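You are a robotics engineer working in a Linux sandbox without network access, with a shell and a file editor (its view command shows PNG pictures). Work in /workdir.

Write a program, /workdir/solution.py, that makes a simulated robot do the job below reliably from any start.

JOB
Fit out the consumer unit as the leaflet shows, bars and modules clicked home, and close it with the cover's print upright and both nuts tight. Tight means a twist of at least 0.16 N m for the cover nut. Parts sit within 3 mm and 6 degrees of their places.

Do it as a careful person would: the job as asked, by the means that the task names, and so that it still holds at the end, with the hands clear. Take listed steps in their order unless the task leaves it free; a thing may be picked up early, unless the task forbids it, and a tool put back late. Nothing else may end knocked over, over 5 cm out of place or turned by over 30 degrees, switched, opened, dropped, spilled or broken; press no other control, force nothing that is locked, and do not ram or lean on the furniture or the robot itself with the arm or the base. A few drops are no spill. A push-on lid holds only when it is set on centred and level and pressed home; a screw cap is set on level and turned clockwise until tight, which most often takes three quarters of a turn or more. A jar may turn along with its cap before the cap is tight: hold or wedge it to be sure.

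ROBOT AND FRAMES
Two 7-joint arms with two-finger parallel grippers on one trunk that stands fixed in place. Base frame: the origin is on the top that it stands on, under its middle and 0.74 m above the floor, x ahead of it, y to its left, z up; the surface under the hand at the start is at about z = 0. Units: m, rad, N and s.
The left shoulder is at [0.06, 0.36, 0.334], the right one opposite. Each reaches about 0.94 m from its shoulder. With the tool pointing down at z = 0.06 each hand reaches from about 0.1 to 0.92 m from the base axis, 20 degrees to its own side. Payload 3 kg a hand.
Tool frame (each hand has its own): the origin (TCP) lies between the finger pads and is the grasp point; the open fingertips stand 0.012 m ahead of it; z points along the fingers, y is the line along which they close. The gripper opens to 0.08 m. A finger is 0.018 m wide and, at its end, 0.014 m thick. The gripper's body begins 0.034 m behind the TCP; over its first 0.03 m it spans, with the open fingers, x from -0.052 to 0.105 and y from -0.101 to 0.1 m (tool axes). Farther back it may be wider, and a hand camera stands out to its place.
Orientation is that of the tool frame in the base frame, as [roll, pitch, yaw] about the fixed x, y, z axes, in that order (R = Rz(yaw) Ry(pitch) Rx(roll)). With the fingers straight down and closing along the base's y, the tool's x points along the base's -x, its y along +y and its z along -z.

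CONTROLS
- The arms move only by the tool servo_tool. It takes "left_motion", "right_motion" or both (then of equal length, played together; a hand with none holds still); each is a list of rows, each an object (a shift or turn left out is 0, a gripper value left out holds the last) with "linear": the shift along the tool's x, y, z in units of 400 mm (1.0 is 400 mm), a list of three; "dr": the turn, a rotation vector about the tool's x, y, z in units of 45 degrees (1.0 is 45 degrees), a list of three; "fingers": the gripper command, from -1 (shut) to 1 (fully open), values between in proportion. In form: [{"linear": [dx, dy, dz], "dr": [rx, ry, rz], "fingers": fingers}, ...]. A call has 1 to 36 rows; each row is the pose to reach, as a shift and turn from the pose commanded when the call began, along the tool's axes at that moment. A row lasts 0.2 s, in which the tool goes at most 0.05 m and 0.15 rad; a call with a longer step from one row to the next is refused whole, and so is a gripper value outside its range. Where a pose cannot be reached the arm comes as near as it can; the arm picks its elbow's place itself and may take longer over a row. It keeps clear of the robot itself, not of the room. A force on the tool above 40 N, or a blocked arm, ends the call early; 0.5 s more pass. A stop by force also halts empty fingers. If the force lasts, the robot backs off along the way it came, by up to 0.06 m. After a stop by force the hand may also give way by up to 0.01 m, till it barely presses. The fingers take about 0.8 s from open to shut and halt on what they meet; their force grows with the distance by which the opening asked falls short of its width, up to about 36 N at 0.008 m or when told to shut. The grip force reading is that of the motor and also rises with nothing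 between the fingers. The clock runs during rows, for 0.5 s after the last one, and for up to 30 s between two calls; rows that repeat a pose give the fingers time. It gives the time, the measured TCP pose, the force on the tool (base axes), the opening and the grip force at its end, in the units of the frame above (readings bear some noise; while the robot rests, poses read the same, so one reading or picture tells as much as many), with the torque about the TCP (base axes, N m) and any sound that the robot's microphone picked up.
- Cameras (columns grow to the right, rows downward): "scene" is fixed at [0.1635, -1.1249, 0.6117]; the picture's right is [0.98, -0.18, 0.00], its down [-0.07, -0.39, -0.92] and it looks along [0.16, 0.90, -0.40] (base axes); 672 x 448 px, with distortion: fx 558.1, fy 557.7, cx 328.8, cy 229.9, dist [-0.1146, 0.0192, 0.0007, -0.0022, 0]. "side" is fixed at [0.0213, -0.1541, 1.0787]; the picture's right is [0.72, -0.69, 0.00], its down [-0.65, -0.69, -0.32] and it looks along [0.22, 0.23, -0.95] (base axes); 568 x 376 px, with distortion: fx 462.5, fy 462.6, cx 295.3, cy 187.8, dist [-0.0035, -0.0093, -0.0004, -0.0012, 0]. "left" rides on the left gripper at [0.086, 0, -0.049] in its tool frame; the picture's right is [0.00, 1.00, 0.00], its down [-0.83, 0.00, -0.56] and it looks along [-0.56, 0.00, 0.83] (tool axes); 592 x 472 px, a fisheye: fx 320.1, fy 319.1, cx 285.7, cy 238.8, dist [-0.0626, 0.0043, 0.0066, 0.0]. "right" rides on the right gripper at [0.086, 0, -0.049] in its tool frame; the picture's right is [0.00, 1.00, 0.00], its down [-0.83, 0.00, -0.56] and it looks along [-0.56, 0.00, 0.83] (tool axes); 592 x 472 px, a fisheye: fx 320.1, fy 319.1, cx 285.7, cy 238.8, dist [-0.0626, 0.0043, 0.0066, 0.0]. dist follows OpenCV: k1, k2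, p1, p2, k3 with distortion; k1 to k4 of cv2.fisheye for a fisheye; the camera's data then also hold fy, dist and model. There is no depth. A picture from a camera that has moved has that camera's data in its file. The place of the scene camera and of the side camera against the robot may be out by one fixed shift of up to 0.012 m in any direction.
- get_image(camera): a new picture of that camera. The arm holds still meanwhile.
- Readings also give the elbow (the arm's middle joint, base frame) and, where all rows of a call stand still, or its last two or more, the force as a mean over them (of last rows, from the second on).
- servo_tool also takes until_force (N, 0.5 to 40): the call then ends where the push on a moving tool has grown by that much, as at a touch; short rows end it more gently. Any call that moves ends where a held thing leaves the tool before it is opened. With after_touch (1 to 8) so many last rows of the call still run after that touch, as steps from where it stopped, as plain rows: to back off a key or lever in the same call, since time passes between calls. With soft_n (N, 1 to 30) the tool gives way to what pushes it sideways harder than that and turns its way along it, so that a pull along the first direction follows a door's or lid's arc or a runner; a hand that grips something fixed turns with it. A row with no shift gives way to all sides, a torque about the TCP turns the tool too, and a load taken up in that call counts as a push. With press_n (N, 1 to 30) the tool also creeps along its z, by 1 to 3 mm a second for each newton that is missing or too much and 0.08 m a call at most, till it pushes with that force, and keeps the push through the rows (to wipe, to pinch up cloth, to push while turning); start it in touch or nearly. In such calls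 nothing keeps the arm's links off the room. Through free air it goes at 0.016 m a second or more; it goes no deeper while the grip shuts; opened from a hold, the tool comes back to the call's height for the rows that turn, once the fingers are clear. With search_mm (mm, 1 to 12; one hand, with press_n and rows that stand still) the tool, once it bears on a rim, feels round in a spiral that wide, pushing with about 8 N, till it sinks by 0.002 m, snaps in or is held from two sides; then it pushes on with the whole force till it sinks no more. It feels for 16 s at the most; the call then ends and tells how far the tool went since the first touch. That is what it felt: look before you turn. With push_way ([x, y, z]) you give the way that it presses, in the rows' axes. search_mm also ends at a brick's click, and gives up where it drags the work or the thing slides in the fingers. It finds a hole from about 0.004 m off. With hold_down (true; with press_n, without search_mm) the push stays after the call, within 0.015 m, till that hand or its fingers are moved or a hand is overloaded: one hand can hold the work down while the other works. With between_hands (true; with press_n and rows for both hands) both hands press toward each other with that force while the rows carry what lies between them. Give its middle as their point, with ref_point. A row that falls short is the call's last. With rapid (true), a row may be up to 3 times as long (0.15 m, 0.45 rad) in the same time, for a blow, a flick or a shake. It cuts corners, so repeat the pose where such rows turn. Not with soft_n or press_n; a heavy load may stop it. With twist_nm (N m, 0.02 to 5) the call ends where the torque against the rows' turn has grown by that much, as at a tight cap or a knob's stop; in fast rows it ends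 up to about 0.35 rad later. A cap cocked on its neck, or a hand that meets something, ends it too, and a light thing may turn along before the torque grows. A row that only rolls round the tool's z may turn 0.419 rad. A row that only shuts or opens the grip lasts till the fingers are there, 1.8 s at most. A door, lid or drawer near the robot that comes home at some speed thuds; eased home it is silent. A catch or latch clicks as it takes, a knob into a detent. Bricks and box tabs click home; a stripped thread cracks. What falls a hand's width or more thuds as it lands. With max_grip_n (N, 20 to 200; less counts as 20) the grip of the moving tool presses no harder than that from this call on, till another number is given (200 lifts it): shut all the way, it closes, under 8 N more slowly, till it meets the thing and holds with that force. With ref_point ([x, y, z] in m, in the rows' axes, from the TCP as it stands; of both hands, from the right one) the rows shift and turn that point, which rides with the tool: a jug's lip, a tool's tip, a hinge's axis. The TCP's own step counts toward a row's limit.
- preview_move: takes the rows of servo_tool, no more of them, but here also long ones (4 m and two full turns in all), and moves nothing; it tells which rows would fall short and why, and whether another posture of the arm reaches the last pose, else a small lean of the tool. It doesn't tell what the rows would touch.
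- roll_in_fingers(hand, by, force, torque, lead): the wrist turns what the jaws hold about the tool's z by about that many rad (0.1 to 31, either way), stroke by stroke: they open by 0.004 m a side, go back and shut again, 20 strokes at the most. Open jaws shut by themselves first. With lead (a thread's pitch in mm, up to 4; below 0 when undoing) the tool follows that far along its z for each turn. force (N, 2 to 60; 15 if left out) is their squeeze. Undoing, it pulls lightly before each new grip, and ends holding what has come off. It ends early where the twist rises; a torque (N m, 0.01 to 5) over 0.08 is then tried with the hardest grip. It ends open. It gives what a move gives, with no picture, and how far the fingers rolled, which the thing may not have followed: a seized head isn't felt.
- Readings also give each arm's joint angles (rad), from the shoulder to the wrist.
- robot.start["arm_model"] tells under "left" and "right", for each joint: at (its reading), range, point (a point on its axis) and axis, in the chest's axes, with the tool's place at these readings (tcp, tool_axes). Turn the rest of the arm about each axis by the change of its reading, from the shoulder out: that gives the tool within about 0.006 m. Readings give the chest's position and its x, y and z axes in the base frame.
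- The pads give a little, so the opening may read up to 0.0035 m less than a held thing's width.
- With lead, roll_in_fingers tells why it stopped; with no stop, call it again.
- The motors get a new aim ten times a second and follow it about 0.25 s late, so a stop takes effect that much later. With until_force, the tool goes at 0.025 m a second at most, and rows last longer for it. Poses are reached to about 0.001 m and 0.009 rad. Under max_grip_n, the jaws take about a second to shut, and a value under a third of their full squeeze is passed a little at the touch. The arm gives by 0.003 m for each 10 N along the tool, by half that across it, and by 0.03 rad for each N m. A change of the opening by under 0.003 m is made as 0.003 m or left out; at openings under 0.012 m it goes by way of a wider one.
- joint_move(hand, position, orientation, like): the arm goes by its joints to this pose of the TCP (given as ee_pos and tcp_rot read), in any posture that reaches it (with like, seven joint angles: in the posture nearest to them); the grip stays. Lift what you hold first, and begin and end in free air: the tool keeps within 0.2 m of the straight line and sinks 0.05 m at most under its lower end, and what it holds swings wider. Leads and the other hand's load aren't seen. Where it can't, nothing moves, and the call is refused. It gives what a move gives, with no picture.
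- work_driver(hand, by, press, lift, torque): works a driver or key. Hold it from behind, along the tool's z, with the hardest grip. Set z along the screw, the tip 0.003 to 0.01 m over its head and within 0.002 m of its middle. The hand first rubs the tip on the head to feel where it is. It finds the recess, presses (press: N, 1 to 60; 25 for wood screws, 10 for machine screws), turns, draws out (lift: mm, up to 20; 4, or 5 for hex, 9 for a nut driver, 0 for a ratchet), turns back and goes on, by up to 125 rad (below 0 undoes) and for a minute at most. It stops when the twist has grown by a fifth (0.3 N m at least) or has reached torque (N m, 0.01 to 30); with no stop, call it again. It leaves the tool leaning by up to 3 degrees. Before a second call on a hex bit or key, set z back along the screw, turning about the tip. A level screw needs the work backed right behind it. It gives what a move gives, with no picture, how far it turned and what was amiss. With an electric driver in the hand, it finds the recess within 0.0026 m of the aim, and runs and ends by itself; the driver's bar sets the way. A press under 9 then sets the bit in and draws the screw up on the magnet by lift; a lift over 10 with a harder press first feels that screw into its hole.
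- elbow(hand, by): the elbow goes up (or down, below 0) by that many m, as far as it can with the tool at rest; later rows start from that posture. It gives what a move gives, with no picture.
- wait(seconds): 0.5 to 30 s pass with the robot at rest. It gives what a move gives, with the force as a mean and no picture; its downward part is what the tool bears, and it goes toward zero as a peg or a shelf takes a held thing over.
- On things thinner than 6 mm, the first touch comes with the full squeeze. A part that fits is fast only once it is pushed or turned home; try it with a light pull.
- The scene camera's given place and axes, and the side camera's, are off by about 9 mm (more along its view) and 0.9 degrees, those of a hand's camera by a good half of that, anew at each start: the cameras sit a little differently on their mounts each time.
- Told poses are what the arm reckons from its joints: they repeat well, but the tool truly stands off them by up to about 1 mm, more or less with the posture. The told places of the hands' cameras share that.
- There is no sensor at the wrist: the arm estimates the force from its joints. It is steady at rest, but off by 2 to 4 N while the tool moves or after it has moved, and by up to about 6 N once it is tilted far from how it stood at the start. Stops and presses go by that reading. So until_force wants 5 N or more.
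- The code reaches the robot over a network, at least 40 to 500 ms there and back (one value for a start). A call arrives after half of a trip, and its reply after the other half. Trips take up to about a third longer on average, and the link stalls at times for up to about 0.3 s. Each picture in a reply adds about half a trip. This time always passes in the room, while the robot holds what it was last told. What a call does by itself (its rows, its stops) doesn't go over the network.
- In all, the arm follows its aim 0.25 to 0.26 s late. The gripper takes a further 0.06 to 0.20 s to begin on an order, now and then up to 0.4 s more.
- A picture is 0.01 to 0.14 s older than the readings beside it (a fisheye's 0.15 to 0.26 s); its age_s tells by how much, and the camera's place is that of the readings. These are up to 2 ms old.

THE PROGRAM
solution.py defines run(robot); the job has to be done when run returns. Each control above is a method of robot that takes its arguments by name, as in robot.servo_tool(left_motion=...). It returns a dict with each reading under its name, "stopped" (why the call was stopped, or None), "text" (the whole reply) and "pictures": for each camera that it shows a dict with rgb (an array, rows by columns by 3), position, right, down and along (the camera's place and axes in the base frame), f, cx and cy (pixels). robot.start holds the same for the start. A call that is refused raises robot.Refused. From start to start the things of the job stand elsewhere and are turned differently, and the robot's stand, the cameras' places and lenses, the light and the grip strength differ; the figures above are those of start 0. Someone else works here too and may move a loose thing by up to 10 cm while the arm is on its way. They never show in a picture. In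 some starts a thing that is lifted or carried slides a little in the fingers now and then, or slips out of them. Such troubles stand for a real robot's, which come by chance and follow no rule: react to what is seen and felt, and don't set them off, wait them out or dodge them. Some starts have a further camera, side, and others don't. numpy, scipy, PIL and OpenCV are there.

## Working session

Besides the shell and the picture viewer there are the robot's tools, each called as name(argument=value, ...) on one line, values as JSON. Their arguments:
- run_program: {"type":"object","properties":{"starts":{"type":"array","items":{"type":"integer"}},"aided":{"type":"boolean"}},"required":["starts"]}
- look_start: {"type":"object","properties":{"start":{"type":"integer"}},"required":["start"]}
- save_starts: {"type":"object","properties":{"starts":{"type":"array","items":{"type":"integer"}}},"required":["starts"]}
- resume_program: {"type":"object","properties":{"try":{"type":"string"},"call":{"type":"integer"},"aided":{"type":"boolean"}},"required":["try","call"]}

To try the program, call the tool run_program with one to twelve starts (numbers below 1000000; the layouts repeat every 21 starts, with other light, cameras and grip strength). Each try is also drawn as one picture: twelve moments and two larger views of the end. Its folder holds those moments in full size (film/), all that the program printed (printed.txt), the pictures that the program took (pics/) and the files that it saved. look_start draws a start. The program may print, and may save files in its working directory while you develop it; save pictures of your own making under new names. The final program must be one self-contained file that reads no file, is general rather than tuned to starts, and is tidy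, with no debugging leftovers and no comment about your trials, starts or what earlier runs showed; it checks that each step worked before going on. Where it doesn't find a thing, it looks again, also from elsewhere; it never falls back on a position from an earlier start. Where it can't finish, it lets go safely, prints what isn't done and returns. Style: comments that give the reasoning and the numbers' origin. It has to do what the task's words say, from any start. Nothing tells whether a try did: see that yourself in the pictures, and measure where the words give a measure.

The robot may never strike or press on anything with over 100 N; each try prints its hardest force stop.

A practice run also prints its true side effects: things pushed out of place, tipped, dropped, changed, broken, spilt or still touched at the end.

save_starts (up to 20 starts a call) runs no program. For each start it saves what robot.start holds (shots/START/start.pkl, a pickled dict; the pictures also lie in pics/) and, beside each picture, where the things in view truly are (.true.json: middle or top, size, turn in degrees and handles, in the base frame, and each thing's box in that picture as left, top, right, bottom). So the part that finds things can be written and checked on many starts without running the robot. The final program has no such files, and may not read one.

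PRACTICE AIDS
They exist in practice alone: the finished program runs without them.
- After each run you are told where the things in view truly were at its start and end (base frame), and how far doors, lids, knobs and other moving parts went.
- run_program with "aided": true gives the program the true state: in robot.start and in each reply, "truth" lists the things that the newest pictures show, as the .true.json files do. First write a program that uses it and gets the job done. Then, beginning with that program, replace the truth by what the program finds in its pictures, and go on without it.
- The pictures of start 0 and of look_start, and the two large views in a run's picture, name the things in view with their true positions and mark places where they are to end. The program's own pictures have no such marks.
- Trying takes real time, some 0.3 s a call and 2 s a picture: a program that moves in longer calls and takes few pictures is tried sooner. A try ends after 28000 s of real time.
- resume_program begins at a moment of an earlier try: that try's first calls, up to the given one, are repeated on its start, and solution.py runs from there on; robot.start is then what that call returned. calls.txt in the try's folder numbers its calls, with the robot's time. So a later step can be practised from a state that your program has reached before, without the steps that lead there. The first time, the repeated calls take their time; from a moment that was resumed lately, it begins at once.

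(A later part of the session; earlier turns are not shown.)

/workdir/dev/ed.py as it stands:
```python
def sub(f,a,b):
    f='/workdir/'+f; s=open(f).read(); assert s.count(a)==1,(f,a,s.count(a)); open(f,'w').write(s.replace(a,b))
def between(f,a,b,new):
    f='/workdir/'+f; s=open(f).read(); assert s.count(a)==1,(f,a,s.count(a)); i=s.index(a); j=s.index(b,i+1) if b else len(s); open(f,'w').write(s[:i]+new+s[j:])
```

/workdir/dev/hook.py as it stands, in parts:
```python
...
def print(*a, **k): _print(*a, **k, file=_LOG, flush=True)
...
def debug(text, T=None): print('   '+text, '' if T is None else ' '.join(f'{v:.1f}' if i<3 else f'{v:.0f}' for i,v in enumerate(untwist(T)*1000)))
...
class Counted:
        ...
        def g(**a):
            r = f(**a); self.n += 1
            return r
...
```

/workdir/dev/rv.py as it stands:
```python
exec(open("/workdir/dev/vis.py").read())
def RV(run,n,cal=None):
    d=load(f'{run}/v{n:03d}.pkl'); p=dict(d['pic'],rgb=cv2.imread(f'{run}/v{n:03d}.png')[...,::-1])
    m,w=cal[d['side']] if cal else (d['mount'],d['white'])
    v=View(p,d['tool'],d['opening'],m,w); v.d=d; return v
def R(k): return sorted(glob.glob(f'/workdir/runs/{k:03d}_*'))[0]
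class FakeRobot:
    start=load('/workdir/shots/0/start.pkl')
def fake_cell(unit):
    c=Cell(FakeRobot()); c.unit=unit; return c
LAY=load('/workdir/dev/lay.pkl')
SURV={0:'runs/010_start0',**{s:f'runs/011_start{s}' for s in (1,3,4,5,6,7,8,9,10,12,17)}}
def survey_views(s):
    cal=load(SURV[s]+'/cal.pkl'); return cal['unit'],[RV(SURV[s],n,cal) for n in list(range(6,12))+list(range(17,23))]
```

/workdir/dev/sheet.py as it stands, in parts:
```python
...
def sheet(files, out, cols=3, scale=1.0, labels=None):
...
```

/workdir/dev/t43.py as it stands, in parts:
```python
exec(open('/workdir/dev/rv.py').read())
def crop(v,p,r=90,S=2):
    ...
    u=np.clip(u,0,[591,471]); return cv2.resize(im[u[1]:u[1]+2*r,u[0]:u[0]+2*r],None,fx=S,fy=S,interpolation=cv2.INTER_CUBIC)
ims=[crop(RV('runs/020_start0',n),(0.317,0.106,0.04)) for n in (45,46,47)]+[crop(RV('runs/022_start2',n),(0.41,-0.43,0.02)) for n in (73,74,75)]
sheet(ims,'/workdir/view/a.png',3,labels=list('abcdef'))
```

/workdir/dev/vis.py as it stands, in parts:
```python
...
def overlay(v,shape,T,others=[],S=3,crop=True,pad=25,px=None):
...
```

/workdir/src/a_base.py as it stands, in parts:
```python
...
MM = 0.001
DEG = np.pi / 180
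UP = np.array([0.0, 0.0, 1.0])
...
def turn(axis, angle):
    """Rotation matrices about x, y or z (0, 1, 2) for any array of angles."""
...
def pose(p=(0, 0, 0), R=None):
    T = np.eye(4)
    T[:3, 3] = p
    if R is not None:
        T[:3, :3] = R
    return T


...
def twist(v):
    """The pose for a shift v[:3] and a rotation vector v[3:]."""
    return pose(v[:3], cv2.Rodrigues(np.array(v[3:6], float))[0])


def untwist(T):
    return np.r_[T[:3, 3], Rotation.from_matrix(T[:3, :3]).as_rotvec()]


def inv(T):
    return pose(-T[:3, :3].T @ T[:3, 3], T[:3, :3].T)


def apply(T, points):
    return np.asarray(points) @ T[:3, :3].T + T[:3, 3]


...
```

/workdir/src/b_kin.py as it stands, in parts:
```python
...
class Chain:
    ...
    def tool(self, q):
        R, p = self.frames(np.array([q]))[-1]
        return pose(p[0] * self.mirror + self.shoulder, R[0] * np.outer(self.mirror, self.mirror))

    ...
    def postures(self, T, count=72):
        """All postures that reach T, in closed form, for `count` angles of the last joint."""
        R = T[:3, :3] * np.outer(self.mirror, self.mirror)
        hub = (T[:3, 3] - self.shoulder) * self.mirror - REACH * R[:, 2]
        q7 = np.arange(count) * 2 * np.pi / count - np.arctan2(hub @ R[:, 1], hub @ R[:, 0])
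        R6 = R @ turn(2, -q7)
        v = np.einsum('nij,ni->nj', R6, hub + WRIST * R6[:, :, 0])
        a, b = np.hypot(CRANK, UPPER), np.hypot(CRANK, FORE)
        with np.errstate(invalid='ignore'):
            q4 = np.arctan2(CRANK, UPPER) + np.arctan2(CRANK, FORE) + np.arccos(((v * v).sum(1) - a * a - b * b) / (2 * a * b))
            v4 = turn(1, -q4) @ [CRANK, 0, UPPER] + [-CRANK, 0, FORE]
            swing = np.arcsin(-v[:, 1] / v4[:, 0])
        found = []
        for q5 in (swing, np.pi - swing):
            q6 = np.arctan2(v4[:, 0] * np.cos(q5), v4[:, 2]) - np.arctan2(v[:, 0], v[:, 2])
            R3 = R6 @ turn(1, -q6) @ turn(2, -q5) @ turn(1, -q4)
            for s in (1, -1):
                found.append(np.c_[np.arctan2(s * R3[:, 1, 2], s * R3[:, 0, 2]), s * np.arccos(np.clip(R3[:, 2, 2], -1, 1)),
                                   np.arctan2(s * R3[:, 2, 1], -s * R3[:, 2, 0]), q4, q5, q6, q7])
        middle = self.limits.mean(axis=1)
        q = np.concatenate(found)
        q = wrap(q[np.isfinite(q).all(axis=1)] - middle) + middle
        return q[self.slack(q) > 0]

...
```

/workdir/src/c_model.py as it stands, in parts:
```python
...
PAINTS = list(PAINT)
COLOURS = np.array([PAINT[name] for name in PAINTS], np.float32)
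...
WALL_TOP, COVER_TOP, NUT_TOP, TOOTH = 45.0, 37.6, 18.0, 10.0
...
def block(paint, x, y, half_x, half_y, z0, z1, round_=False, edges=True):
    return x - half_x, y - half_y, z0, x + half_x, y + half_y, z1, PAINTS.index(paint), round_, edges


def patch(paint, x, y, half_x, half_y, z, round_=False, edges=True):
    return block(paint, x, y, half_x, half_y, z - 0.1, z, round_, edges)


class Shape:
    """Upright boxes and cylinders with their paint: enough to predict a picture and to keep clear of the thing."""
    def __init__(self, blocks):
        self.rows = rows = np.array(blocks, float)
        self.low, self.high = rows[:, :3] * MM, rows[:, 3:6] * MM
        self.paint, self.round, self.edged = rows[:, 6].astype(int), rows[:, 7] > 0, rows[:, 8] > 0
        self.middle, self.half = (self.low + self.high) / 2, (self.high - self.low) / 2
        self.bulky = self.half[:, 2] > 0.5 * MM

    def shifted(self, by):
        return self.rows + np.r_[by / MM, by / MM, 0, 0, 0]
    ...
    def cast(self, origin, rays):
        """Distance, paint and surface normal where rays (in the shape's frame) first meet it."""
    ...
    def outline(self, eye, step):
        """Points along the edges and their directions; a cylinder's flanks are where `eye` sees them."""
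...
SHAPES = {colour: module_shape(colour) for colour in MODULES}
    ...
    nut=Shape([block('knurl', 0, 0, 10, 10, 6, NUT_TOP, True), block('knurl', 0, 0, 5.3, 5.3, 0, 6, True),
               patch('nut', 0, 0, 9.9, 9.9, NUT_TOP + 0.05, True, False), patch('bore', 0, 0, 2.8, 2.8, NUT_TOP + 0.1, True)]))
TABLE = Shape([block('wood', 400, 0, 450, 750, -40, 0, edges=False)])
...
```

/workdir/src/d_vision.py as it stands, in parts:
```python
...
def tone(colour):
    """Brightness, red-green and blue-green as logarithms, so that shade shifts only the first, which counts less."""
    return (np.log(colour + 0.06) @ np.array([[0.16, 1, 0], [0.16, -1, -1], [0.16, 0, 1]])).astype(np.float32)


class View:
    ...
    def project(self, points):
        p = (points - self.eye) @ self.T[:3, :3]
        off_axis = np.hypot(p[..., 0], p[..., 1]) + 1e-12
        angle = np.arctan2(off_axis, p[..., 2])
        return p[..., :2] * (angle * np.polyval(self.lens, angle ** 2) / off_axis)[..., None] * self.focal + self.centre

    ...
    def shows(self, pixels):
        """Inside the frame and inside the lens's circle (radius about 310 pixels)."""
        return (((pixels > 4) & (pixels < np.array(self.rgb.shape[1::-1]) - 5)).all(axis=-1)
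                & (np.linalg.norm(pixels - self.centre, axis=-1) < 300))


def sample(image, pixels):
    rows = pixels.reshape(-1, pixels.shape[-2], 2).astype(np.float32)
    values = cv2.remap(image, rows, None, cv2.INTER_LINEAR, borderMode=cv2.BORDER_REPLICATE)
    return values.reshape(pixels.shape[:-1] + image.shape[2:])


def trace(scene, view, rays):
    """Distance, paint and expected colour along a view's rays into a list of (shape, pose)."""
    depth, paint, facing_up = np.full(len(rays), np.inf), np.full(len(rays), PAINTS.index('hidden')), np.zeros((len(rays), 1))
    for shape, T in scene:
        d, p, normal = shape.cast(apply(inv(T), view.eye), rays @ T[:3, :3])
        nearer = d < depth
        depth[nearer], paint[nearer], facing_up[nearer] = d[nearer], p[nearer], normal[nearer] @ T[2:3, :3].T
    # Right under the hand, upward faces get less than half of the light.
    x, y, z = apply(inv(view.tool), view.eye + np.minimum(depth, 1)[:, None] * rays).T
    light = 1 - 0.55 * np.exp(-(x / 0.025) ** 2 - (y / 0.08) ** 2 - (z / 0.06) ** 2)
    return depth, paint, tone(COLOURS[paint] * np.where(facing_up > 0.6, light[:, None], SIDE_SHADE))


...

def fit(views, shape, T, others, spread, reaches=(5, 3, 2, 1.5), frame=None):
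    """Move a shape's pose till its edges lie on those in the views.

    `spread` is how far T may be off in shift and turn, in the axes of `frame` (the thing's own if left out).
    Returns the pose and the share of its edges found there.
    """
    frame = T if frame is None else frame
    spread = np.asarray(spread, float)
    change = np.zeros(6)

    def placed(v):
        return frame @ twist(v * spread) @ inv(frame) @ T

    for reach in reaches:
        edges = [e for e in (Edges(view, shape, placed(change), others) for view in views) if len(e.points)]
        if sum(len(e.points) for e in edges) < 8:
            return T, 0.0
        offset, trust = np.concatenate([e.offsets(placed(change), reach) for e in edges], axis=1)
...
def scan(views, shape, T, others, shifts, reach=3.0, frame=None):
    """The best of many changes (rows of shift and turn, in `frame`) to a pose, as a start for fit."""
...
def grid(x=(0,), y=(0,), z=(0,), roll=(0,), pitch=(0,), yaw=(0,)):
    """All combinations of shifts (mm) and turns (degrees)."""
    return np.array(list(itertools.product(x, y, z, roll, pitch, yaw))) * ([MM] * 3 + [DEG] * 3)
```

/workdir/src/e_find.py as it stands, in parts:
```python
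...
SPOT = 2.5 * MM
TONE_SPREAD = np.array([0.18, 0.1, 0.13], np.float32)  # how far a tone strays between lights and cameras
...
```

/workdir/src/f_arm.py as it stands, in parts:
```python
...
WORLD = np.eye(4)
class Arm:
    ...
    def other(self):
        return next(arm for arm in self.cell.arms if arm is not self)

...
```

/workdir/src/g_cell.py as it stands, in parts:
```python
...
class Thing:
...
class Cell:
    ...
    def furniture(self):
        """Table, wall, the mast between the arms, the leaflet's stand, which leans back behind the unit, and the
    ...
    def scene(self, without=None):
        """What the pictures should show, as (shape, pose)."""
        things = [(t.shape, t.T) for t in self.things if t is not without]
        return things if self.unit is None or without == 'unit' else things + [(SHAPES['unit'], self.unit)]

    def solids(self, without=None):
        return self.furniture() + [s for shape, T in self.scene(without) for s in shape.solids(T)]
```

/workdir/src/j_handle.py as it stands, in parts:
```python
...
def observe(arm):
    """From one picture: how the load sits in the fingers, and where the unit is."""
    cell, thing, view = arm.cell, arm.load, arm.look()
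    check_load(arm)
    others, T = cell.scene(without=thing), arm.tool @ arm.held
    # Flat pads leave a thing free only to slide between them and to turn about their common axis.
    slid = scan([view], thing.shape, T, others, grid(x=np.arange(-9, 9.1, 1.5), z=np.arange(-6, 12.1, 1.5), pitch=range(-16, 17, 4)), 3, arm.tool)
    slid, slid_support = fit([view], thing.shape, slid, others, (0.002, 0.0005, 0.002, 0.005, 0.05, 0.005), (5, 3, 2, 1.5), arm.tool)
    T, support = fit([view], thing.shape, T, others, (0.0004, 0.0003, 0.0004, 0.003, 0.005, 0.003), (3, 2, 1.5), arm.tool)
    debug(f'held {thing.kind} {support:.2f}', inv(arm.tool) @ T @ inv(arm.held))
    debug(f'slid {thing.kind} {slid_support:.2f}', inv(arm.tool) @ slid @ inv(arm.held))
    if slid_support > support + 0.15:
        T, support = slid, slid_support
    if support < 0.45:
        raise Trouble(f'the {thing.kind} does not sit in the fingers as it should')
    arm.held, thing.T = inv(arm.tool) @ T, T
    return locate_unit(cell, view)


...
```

View /workdir/view/a.png

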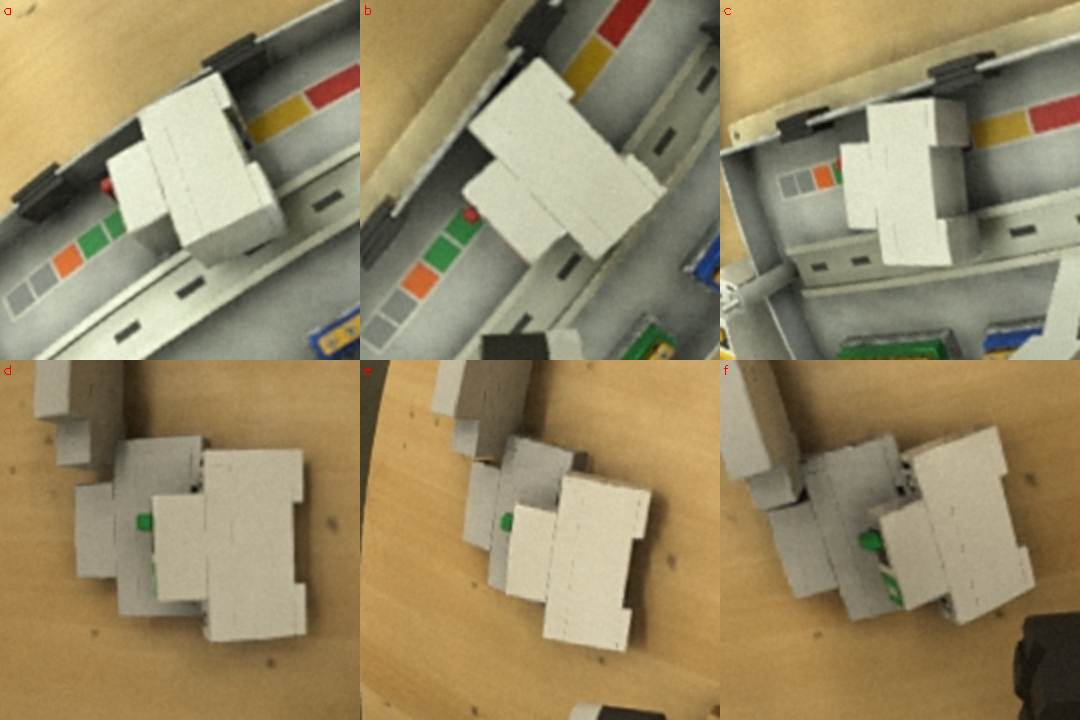

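```bash
cd /workdir; cat > src/e_search.py <<'E'


# ---------------------------------------------------------------- finding a thing however it has fallen

LOOSE_SPREAD = np.array([0.27, 0.11, 0.14], np.float32)  # as TONE_SPREAD, with room for shadows and slanted faces
OCTANTS = np.array(list(itertools.product((-1, 1), repeat=3)))
# The six ways to lie on a face, as rotations; the first is upright.
FACES = np.array([turn(0, 0), turn(1, 90 * DEG), turn(1, -90 * DEG), turn(0, 90 * DEG), turn(0, -90 * DEG), turn(0, np.pi)])


def resemblance(tones, wanted):
    return 1 / (1 + (((tones - wanted) / LOOSE_SPREAD) ** 2).sum(axis=-1) / 6) ** 3


class Window:
    """A straightened part of a view, `half` to each side of a place, as evidence of what the known scene leaves out."""

    def __init__(self, view, scene, middle, half, pixel):
        self.eye, distance = view.eye, np.linalg.norm(middle - view.eye)
        along = (middle - view.eye) / distance
        self.axes = Rotation.align_vectors([along], [UP])[0].as_matrix()
        self.focal, self.centre, self.pixel = distance / pixel, int(half / pixel), pixel
        u, v = np.meshgrid(*[np.arange(-self.centre, self.centre + 1) / self.focal] * 2)
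        rays = np.dstack([u, v, np.ones(u.shape)]) @ self.axes.T
        rays /= np.linalg.norm(rays, axis=-1, keepdims=True)
        depth, paint, expected = trace(scene + [(TABLE, np.eye(4))], view, rays.reshape(-1, 3))
        pixels = view.project(view.eye + rays)
        self.depth = (depth.reshape(u.shape) * (rays @ along)).astype(np.float32)
        self.valid = (sample(view.clear, pixels) * view.shows(pixels) * (paint.reshape(u.shape) != PAINTS.index('hidden'))).astype(np.float32)
        image = sample(view.image, pixels)
        self.tones = tone(image)
        # Thin lines that differ from the known scene are only its edges, a little out of place.
        self.known = cv2.morphologyEx(resemblance(self.tones, expected.reshape(image.shape)), cv2.MORPH_CLOSE, np.ones((3, 3)))
        logs = cv2.GaussianBlur(np.log(image + 0.06), (0, 0), 0.7)
        gx, gy = (cv2.Sobel(logs, -1, *way, scale=1 / 8) for way in ((1, 0), (0, 1)))
        # An edge's direction as a doubled angle, so that it does not matter which side is the brighter.
        self.grain = np.dstack([(gy * gy - gx * gx).sum(-1), -2 * (gx * gy).sum(-1)]) / ((gx * gx + gy * gy).sum(-1)[..., None] + 0.005)
        self.cache = {}

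    def pixels(self, points):
        """Pixels of points given in the window's axes, from its eye."""
        return points[..., :2] * (self.focal / points[..., 2:]) + self.centre

    def gain(self, paint, blur):
        """Up to 1 where a paint explains the picture and the known scene does not; down to -1 for the reverse."""
        if (paint, blur) not in self.cache:
            gain = resemblance(self.tones, tone(0.8 * COLOURS[paint])) - np.maximum(self.known, 0.25)
            self.cache[paint, blur] = cv2.GaussianBlur(gain * self.valid, (0, 0), blur / self.pixel)
        return self.cache[paint, blur]

    def edges(self, blur):
        if blur not in self.cache:
            spread = cv2.GaussianBlur(self.grain * self.valid[..., None], (0, 0), blur / self.pixel)
            self.cache[blur] = np.dstack([spread * np.hypot(1, 0.7 * blur / self.pixel), self.depth])
        return self.cache[blur]


class Sketch:
    """A few dozen points of a shape's faces and edges, and from which octants each can be seen."""

    def __init__(self, shape):
        low, high = shape.low.min(axis=0), shape.high.max(axis=0)
        self.middle, size, dice = (low + high) / 2, high - low, np.random.default_rng(0)
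        areas = np.tile(size.prod() / size, 2)
        self.normals = np.r_[np.eye(3), -np.eye(3)][dice.choice(6, 6000, p=areas / areas.sum())]
        starts = dice.uniform(low, high, (6000, 3)) + self.normals
        depth, paints, _ = shape.cast(starts, -self.normals)
        groups = [np.flatnonzero(np.isfinite(depth) & (paints == p)) for p in np.unique(paints[np.isfinite(depth)])]
        # Small marks get more than their share of points; they tell a thing's kind and which way round it is.
        groups = [g[:int(len(g) ** 0.5 * 0.9)] for g in groups if len(g) > 40]
        chosen, ends = np.concatenate(groups), np.cumsum([len(g) for g in groups])
        self.paints = [(paints[g[0]], slice(end - len(g), end)) for g, end in zip(groups, ends)]
        self.normals = self.normals[chosen]
        faces = starts[chosen] - depth[chosen, None] * self.normals
        edges, self.ways = shape.outline(self.middle + 1, size.max() / 6)
        inner = np.sort(np.abs(edges - self.middle) / size, axis=1)[:, 1]
        keep = np.argsort(dice.random(len(edges)) - 0.5 * inner)[:90]
        self.points, self.ways, self.count = np.r_[faces, edges[keep]] - self.middle, self.ways[keep], len(faces)
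        self.visible = np.array([shape.cast(self.points + self.middle + o, -np.tile(o, (len(self.points), 1)) / 3 ** 0.5)[0] > 3 ** 0.5 - 2 * MM
                                 for o in OCTANTS], np.float32)

    def merit(self, windows, R, p, blur):
        """How well the windows bear out the shape at turns R with its middle at p; about 1.5 at best."""
        total, seen = np.zeros(len(R)), np.zeros(len(R))
        for window in windows:
            turned, place = (window.axes.T @ R).astype(np.float32), ((p - window.eye) @ window.axes).astype(np.float32)
            points, ways = (np.tensordot(a.astype(np.float32), turned, (1, 2)) for a in (self.points, self.ways))
            points += place
            pixels = window.pixels(points)
            toward = -np.einsum('nij,ni->nj', turned, place) / np.linalg.norm(place, axis=1, keepdims=True)
            looks = sample(window.edges(blur), pixels)
            bare = self.visible[(toward > 0) @ [4, 2, 1]].T * (points[..., 2] < looks[..., 2] + 0.004)
            area = np.maximum(self.normals @ toward.T, 0) * bare[:self.count]
            gain = np.concatenate([sample(window.gain(paint, blur), pixels[part]) for paint, part in self.paints])
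            du, dv = (ways[..., i] - ways[..., 2] * place[:, i] / place[:, 2] for i in (0, 1))
            along = (looks[self.count:, :, 0] * (du * du - dv * dv) + looks[self.count:, :, 1] * 2 * du * dv) / (du * du + dv * dv + 0.05)
            total += (area * gain).sum(axis=0) / (0.25 * self.count) * 0.7
            total += (np.minimum(along, 0.8) * bare[self.count:]).sum(axis=0) / (0.6 * len(self.ways))
        return total / len(windows)


class Ground:
    """The known scene's height above each spot of an area, and how much each spot looks covered by something unknown."""

    def __init__(self, scene, low, high):
        self.low, spots = np.array(low), np.dstack(np.meshgrid(*(np.arange(a, b, SPOT) for a, b in zip(low, high))))
        tops = np.dstack([spots, np.ones(spots.shape[:2])]).reshape(-1, 3)
        depth = np.ones(len(tops))
        for shape, T in scene:
            near = np.linalg.norm(tops[:, :2] - T[:2, 3], axis=1) < shape.radius
            if near.any() and T[2, 2] > 0.99:  # under what leans there may be room
                depth[near] = np.minimum(depth[near], shape.cast(apply(inv(T), tops[near]), np.tile(-T[2, :3], (near.sum(), 1)))[0])
        self.height = (1 - depth).reshape(spots.shape[:2]).astype(np.float32)
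        self.points = np.dstack([spots, self.height + 0.007])

    def covered(self, windows, paints):
        total, weights = np.zeros((2,) + self.height.shape)
        for window in windows:
            points = (self.points - window.eye) @ window.axes
            pixels = window.pixels(points)
            inside = (np.abs(pixels - window.centre) < window.centre).all(axis=-1) & (points[..., 2] > 0)
            seen = inside * sample(window.valid, pixels) * (points[..., 2] < sample(window.depth, pixels))
            total += seen * np.max([sample(window.gain(paint, 2 * MM), pixels) for paint in paints], axis=0)
            weights += seen
        return total / (weights + 0.5)

    def lowest(self, sketch, R, p):
        """The height of a shape's middle at which it comes to rest on the known scene."""
        points = np.tensordot(sketch.points.astype(np.float32), R.astype(np.float32), (1, 2))
        return (sample(self.height, (points[..., :2] + (p[:, :2] - self.low).astype(np.float32)) / SPOT) - points[..., 2]).max(axis=0)


def guesses(shape, windows, ground, odds, rounds=3):
    """Poses in which a shape explains the windows: thousands are dropped at random on the spots, by their `odds`,
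    and the best are bred on with ever smaller changes. Returns the best that differ from each other."""
    sketch, dice, found = Sketch(shape), np.random.default_rng(0), []
    size = np.linalg.norm(sketch.points, axis=1).max()
    for _ in range(rounds):
        count = 16000
        slant = Rotation.from_rotvec(dice.normal(size=(count, 3)) * dice.choice([0.02, 0.25, 0.6], (count, 1)))
        R = turn(2, dice.uniform(0, 2 * np.pi, count)) @ slant.as_matrix() @ FACES[dice.integers(6, size=count)]
        p = ground.points.reshape(-1, 3)[dice.choice(odds.size, count, p=odds.ravel() / odds.sum())] + dice.normal(size=(count, 3)) * size / 8
        p[:, 2] = ground.lowest(sketch, R, p) + 0.02 * (dice.random(count) < 0.2)
        for keep, young, step in ((400, 12, 4), (200, 14, 3), (100, 20, 3), (60, 30, 2), (40, 40, 1.5), (20, 60, 1), (8, 80, 0.7), (4, 1, 0.7)):
            merit = sketch.merit(windows, R, p, min(step * MM, size / 8))
            # Each family keeps only its best, so that one good guess does not crowd out a better one that is not yet ripe.
            best = merit.reshape(-1, 1 if len(R) == count else brood).argmax(axis=1) + np.arange(0, len(R), 1 if len(R) == count else brood)
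            best, brood = best[np.argsort(-merit[best])[:keep]], young
            change = dice.normal(size=(keep, young, 6)) * step * MM * dice.uniform(0.2, 1.2, (keep, young, 1))
            change[:, 0] = 0
            change = change.reshape(-1, 6)
            R = Rotation.from_rotvec(change[:, 3:] * 1.5 / size).as_matrix() @ np.repeat(R[best], young, axis=0)
            p = np.repeat(p[best], young, axis=0) + change[:, :3]
            p[:, 2] = np.maximum(p[:, 2], ground.lowest(sketch, R, p) - 2 * MM)
        found += [(m, pose(b - a @ sketch.middle, a)) for m, a, b in zip(merit[best], R, p)]
    return sorted(found, key=lambda f: -f[0])
E
cat > /tmp/e.py <<'E'
exec(open('dev/ed.py').read())
sub('src/c_model.py','''        self.bulky = self.half[:, 2] > 0.5 * MM
''','''        self.bulky = self.half[:, 2] > 0.5 * MM
        self.radius = np.linalg.norm(np.abs(self.middle) + self.half, axis=1).max()
''')
sub('src/d_vision.py','''        d, p, normal = shape.cast(apply(inv(T), view.eye), rays @ T[:3, :3])
        nearer = d < depth
        depth[nearer], paint[nearer], facing_up[nearer] = d[nearer], p[nearer], normal[nearer] @ T[2:3, :3].T
''','''        near = np.flatnonzero(np.linalg.norm(np.cross(rays, T[:3, 3] - view.eye), axis=1) < shape.radius)
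        d, p, normal = shape.cast(apply(inv(T), view.eye), rays[near] @ T[:3, :3])
        hit = d < depth[near]
        depth[near[hit]], paint[near[hit]], facing_up[near[hit]] = d[hit], p[hit], normal[hit] @ T[2:3, :3].T
''')
sub('src/g_cell.py','''    def solids(self, without=None):''','''    def backdrop(self):
        """The scene, and as hidden what has no model: the leaflet, the mast and the arms' bases."""
        bases = [block('hidden', *arm.chain.shoulder[:2] / MM - (20, 0), 105, 105, 0, 330, True) for arm in self.arms]
        return self.scene() + [(Shape(bases), WORLD)] + [(Shape([block('hidden', 0, 0, *half[:2] / MM, -half[2] / MM, half[2] / MM)]), T)
                                                         for T, half in self.furniture()[1:5]]

    def solids(self, without=None):''')
E
python3 /tmp/e.py
cat > dev/t44.py <<'E'
exec(open('/workdir/dev/rv.py').read())
def case(run,ns,kinds,mid,half=0.1,drop=()):
    vs=[RV(run,n) for n in ns]; d=vs[0].d; c=fake_cell(d['unit']); c.things=[Thing(k,T) for k,T,s in d['things']]
    c.things=[t for t in c.things if not (t.kind in drop and np.linalg.norm(t.T[:2,3]-mid[:2])<0.1)]
    ims=[]
    for kind in kinds:
        t0=time.time(); ws=[Window(v,c.backdrop(),mid,half,1.1*MM) for v in vs]; g=Ground(c.scene(),mid[:2]-half,mid[:2]+half); sk=Sketch(SHAPES[kind])
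        cov=g.covered(ws,[p for p,_ in sk.paints]); t1=time.time()
        inside=g.height>0.012
        f=guesses(SHAPES[kind],ws,g,np.maximum(cov,0)**2+0.02*inside+1e-6); t2=time.time()
        print(kind,f'{t1-t0:.1f}s {t2-t1:.1f}s',len(sk.points))
        out=[]
        for m,T in f[:8]:
            T2,s=fit(vs,SHAPES[kind],T,c.scene(),[0.003]*3+[0.06]*3,(4,3,2,1.5))
            m2=sk.merit(ws,T2[None,:3,:3],apply(T2,sk.middle)[None],0.7*MM)[0]; out.append((m2+s,T2))
            print(f'  {m:.2f} {m2:.2f} {s:.2f}',apply(T2,sk.middle).round(3),round(np.arccos(T2[2,2])/DEG))
        T=max(out,key=lambda o:o[0])[1]
        ims+=[cv2.resize(np.clip(cov*127+128,0,255).astype(np.uint8),(250,250))[...,None].repeat(3,2)]+[overlay(v,SHAPES[kind],T,c.scene(),px=250) for v in vs[:3]]
        c.things.append(Thing(kind,T))
    return ims
ims=case('runs/020_start0',(45,46,47),['red'],np.array([0.34,0.07,0.03]),0.16)
ims+=case('runs/022_start2',(73,74,75),['green','blank'],np.array([0.41,-0.43,0.02]),drop=['blank'])
ims+=case(R(31),(93,94,95),['nut'],np.array([0.32,-0.06,0.08]))
sheet(ims,'/workdir/view/a.png',4,labels=['']*len(ims))
E
python3 dev/t44.py
```

```text
red 2.9s 3.2s 177
  0.37 0.36 0.97 [0.318 0.107 0.041] 91
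  0.36 0.24 0.79 [0.316 0.105 0.043] 81
  0.36 0.36 0.96 [0.317 0.108 0.042] 91
  0.35 0.34 0.33 [0.304 0.12  0.063] 99
  0.35 0.29 0.93 [0.321 0.107 0.043] 90
  0.34 0.34 0.98 [0.318 0.107 0.042] 91
  0.33 0.21 0.54 [0.32  0.109 0.05 ] 90
  0.33 0.32 0.42 [0.305 0.119 0.06 ] 99
green 0.2s 2.8s 164
  0.82 0.82 0.82 [ 0.411 -0.411  0.023] 63
  0.80 0.80 0.74 [ 0.411 -0.411  0.023] 62
  0.76 0.66 0.75 [ 0.41  -0.41   0.026] 77
  0.75 0.75 0.85 [ 0.411 -0.411  0.022] 67
  0.75 0.71 0.74 [ 0.411 -0.411  0.022] 73
  0.74 0.72 0.73 [ 0.41  -0.41   0.025] 74
  0.74 0.73 0.74 [ 0.411 -0.411  0.023] 73
  0.74 0.75 0.85 [ 0.411 -0.411  0.022] 68
blank 0.3s 1.9s 125
  0.79 0.74 0.90 [ 0.404 -0.453  0.009] 91
  0.78 0.74 0.90 [ 0.404 -0.453  0.009] 90
  0.78 0.74 0.89 [ 0.404 -0.453  0.01 ] 92
  0.77 0.73 0.90 [ 0.404 -0.453  0.011] 92
  0.77 0.75 0.90 [ 0.404 -0.454  0.009] 88
  0.77 0.74 0.93 [ 0.404 -0.452  0.012] 96
  0.77 0.74 0.96 [ 0.404 -0.452  0.012] 95
  0.77 0.72 0.89 [ 0.404 -0.453  0.009] 85
nut 1.3s 2.3s 159
  0.57 0.55 0.48 [ 0.316 -0.083  0.09 ] 4
  0.57 0.56 0.47 [ 0.316 -0.083  0.09 ] 5
  0.57 0.54 0.46 [ 0.316 -0.083  0.091] 2
  0.56 0.56 0.50 [ 0.316 -0.083  0.09 ] 3
  0.56 0.52 0.49 [ 0.316 -0.084  0.09 ] 5
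  0.56 0.55 0.51 [ 0.316 -0.083  0.09 ] 5
  0.55 0.55 0.49 [ 0.316 -0.083  0.09 ] 6
  0.55 0.55 0.51 [ 0.316 -0.083  0.09 ] 5
```

View /workdir/view/a.png

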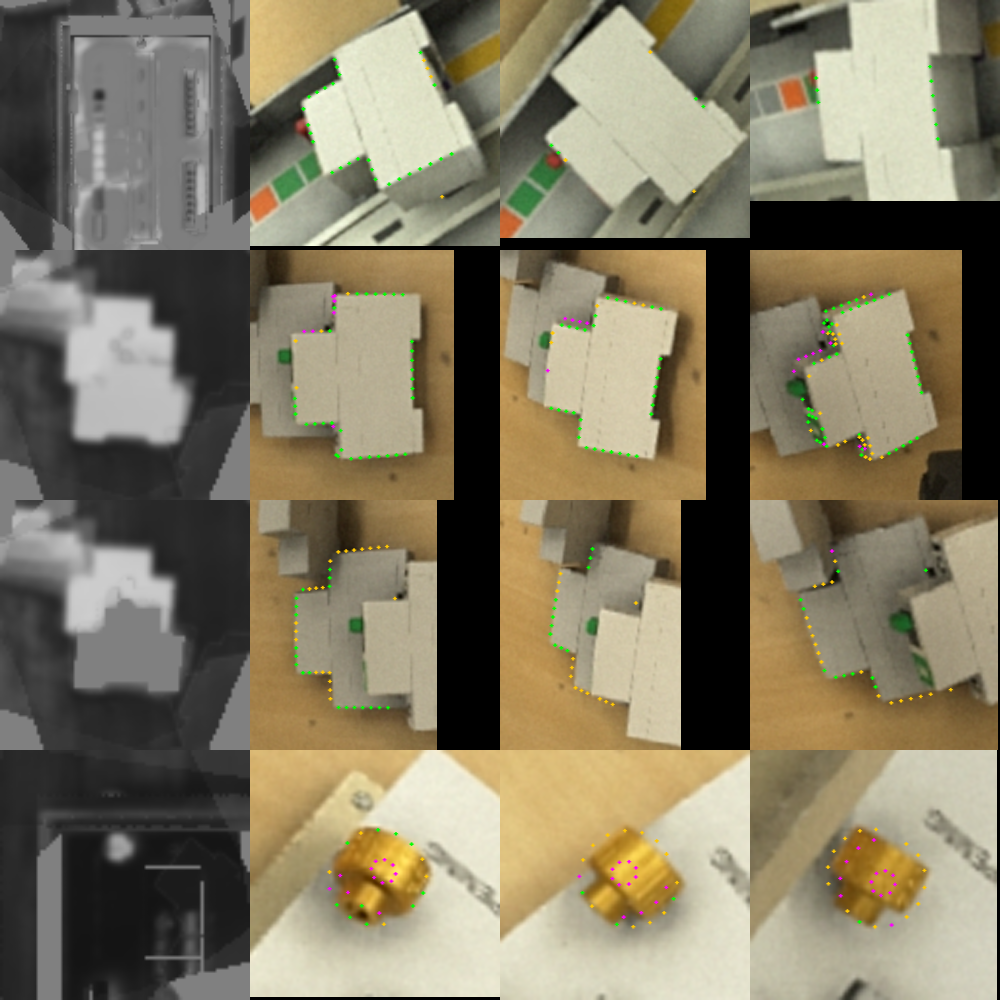

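```bash
cd /workdir; cat > /tmp/e.py <<'E'
exec(open('dev/ed.py').read())
between('src/e_search.py','def guesses(',None,'''def guesses(sketch, windows, ground, odds, face):
    """Poses in which a shape that lies more or less on one face explains the windows. Thousands are dropped at random
    on the spots, by their `odds`, and the best are bred on with ever smaller changes."""
    dice, count, brood = np.random.default_rng(0), 12000, 1
    size = np.linalg.norm(sketch.points, axis=1).max()
    slant = Rotation.from_rotvec(dice.normal(size=(count, 3)) * dice.choice([0.02, 0.2, 0.5], (count, 1)))
    R = turn(2, dice.uniform(0, 2 * np.pi, count)) @ slant.as_matrix() @ face
    p = ground.points.reshape(-1, 3)[dice.choice(odds.size, count, p=odds.ravel() / odds.sum())] + dice.normal(size=(count, 3)) * size / 8
    p[:, 2] = ground.lowest(sketch, R, p) + 0.02 * (dice.random(count) < 0.2)  # some may lie on another unknown thing
    for keep, young, step in ((250, 12, 4), (120, 16, 3), (80, 20, 3), (50, 30, 2), (25, 40, 1.5), (12, 60, 1), (6, 80, 0.7), (3, 1, 0.7)):
        step = min(step * MM, size / 8)
        merit = sketch.merit(windows, R, p, step)
        # Each family keeps only its best, so that one good guess does not crowd out a better one that is not yet ripe.
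        best = merit.reshape(-1, brood).argmax(axis=1) + np.arange(0, len(R), brood)
        best, brood = best[np.argsort(-merit[best])[:keep]], young
        change = dice.normal(size=(keep, young, 6)) * step * dice.uniform(0.2, 1.2, (keep, young, 1))
        change[:, 0] = 0
        change = change.reshape(-1, 6)
        R = Rotation.from_rotvec(change[:, 3:] * 1.4 / size).as_matrix() @ np.repeat(R[best], young, axis=0)
        p = np.repeat(p[best], young, axis=0) + change[:, :3]
        p[:, 2] = np.maximum(p[:, 2], ground.lowest(sketch, R, p) - 2 * MM)
    return [(m, pose(middle - turned @ sketch.middle, turned)) for m, turned, middle in zip(merit[best], R, p)]


def best_pose(shape, views, windows, ground, scene, odds):
    """(worth, share of its edges seen, pose) for the pose in which a shape best explains what is unknown in some views."""
    sketch, found = Sketch(shape), []
    ranked = sorted((guess for face in FACES for guess in guesses(sketch, windows, ground, odds, face)), key=lambda g: -g[0])
    for merit, T in ranked:
        if merit > ranked[0][0] - 0.15:
            T, support = fit(views, shape, T, scene, [0.003] * 3 + [0.08] * 3, (4, 3, 2, 1.5), T @ pose(sketch.middle))
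            merit = sketch.merit(windows, T[None, :3, :3], apply(T, sketch.middle)[None], 0.7 * MM)[0]
            debug(f'guess {merit:.2f} {support:.2f} {apply(T, sketch.middle).round(3)} {T[2, :3].round(2)}')
            found.append((merit + 0.6 * support, support, T))
    return max(found, key=lambda f: f[0])
''')
sub('src/c_model.py',"patch('bore', 0, 0, 2.8, 2.8, NUT_TOP + 0.1, True)]))","patch('bore', 0, 0, 2.8, 2.8, NUT_TOP + 0.1, True),\n               patch('bore', 0, 0, 2.8, 2.8, 0, True)]))")
between('dev/t44.py',"        f=guesses(","        ims+=[cv2","""        w,s,T=best_pose(SHAPES[kind],vs,ws,g,c.scene(),np.maximum(cov,0)**2+0.02*inside+1e-6); print(kind,f'{w:.2f} {s:.2f} {t1-t0:.1f}s {time.time()-t1:.1f}s',apply(T,sk.middle).round(3),T[2,:3].round(2))
""")
sub('dev/t44.py',"ims=case('runs/020","debug=lambda t,T=None: print('  ',t) if kind_dbg else 0\nkind_dbg=0\nims=case('runs/020")
sub('dev/t44.py',"ims+=case(R(31)","kind_dbg=1\nims+=case(R(31)")
E
python3 /tmp/e.py; python3 dev/t44.py
```

```text
red 0.94 0.97 2.6s 5.7s [0.317 0.107 0.041] [-0.99  0.15 -0.02]
green 1.31 0.82 0.2s 4.1s [ 0.411 -0.411  0.024] [-0.89 -0.    0.46]
blank 1.27 0.90 0.3s 3.2s [ 0.404 -0.453  0.009] [ 1.    0.   -0.02]
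   guess 0.55 0.49 [ 0.316 -0.083  0.09 ] [-0.08  0.01  1.  ]
   guess 0.55 0.49 [ 0.316 -0.083  0.09 ] [-0.07  0.02  1.  ]
   guess 0.53 0.50 [ 0.316 -0.084  0.09 ] [-0.09  0.08  0.99]
   guess 0.52 0.50 [ 0.316 -0.083  0.09 ] [0.   0.14 0.99]
   guess 0.52 0.50 [ 0.315 -0.083  0.089] [-0.16  0.21  0.97]
   guess 0.49 0.45 [ 0.317 -0.083  0.091] [ 0.03 -0.03  1.  ]
   guess 0.45 0.50 [ 0.316 -0.084  0.09 ] [-0.15  0.1   0.98]
   guess 0.51 0.48 [ 0.316 -0.083  0.09 ] [ 0.07 -0.04  1.  ]
   guess 0.52 0.51 [ 0.316 -0.083  0.09 ] [-0.04  0.2   0.98]
   guess 0.50 0.49 [ 0.316 -0.084  0.09 ] [-0.03 -0.11  0.99]
   guess 0.49 0.47 [ 0.316 -0.083  0.09 ] [-0.1  -0.    0.99]
   guess 0.46 0.47 [ 0.316 -0.083  0.09 ] [-0.13 -0.15  0.98]
   guess 0.42 0.80 [ 0.318 -0.083  0.093] [ 0.73  0.68 -0.05]
   guess 0.41 0.49 [ 0.317 -0.083  0.091] [ 0.   -0.29  0.96]
   guess 0.41 0.81 [ 0.318 -0.083  0.092] [ 0.87  0.48 -0.04]
nut 0.90 0.80 1.3s 5.0s [ 0.318 -0.083  0.093] [ 0.73  0.68 -0.05]
```

```bash
cd /workdir; cat > /tmp/e.py <<'E'
exec(open('dev/ed.py').read())
sub('src/d_vision.py','''def fit(views, shape, T, others, spread, reaches=(5, 3, 2, 1.5), frame=None):
    """Move a shape's pose till its edges lie on those in the views.
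''','''def fit(views, shape, T, others, spread, reaches=(5, 3, 2, 1.5), frame=None, start=None):
    """Move a shape's pose, from T or from `start`, till its edges lie on those in the views.
''')
sub('src/d_vision.py','    change = np.zeros(6)\n','    change = np.zeros(6) if start is None else untwist(inv(frame) @ start @ inv(T) @ frame) / spread\n')
sub('src/j_handle.py',"fit([view], thing.shape, slid, others, (0.002, 0.0005, 0.002, 0.005, 0.05, 0.005), (5, 3, 2, 1.5), arm.tool)","fit([view], thing.shape, T, others, (0.001, 0.0005, 0.0015, 0.005, 0.03, 0.005), (4, 3, 2, 1.5), arm.tool, slid)")
E
python3 /tmp/e.py; cat > dev/t45.py <<'E'
exec(open('/workdir/dev/rv.py').read())
for run,n in ((31,85),(29,86),(29,90),(29,82),(29,77),(31,81)):
    v=RV(R(run),n); d=v.d; kind,held=d['load']; c=fake_cell(d['unit']); c.things=[Thing(k,T) for k,T,s in d['things'] if s]
    for off in ((0,0,0),(0,4,0),(4,0,0),(2,-3,6)):
        T=v.tool@twist(np.r_[off[0]*MM,0,off[1]*MM,0,off[2]*DEG,0])@held; sh=SHAPES[kind]; others=c.scene()
        slid = scan([v], sh, T, others, grid(x=np.arange(-9, 9.1, 1.5), z=np.arange(-6, 12.1, 1.5), pitch=range(-16, 17, 4)), 3, v.tool)
        T2,s=fit([v],sh,T,others,(0.001,0.0005,0.0015,0.005,0.03,0.005),(4,3,2,1.5),v.tool,slid)
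        print(kind if off==(0,0,0) else '',f'{s:.2f}',(untwist(inv(v.tool)@T2@inv(held))*1000)[[0,2,4]].round(1),end=' | ')
    print()
E
python3 dev/t45.py
```

```text
nut 0.73 [-0.3 -0.9 -3.3] |  0.70 [ -1.1   0.1 -18.2] |  0.69 [ 3.2 -3.1 -2.4] |  0.63 [  1.8  -3.7 101.1] | 
nut 0.89 [-0.2 -0.4 -3.2] |  0.92 [ -1.1   0.4 -14.4] |  0.70 [ 3.3 -2.3  4.5] |  0.74 [  2.1  -2.8 104. ] | 
nut 0.94 [-0.3 -0.5 -2.6] |  0.94 [ -1.1   0.3 -18.9] |  0.68 [ 3.4 -2.4 -1.2] |  0.70 [  2.   -3.1 104.7] | 
cover 0.74 [ 0.2 -0.6  4.8] |  0.75 [ 0.2  0.6 -3. ] |  0.76 [ 3.5 -0.4 -1.9] |  0.73 [ 2.5 -1.4  6.9] | 
comb 0.98 [-0.1 -0.6  1. ] |  0.94 [ 0.   3.4 15.7] |  0.91 [ 4.  -0.1  1.1] |  0.56 [ 1.9 -3.8 98.3] | 
cover 0.76 [ 0.  -0.5  2.1] |  0.77 [-0.3  0.6 -4.5] |  0.77 [ 3.3 -0.5 -2.7] |  0.76 [ 2.2 -1.   1.9] | 
```

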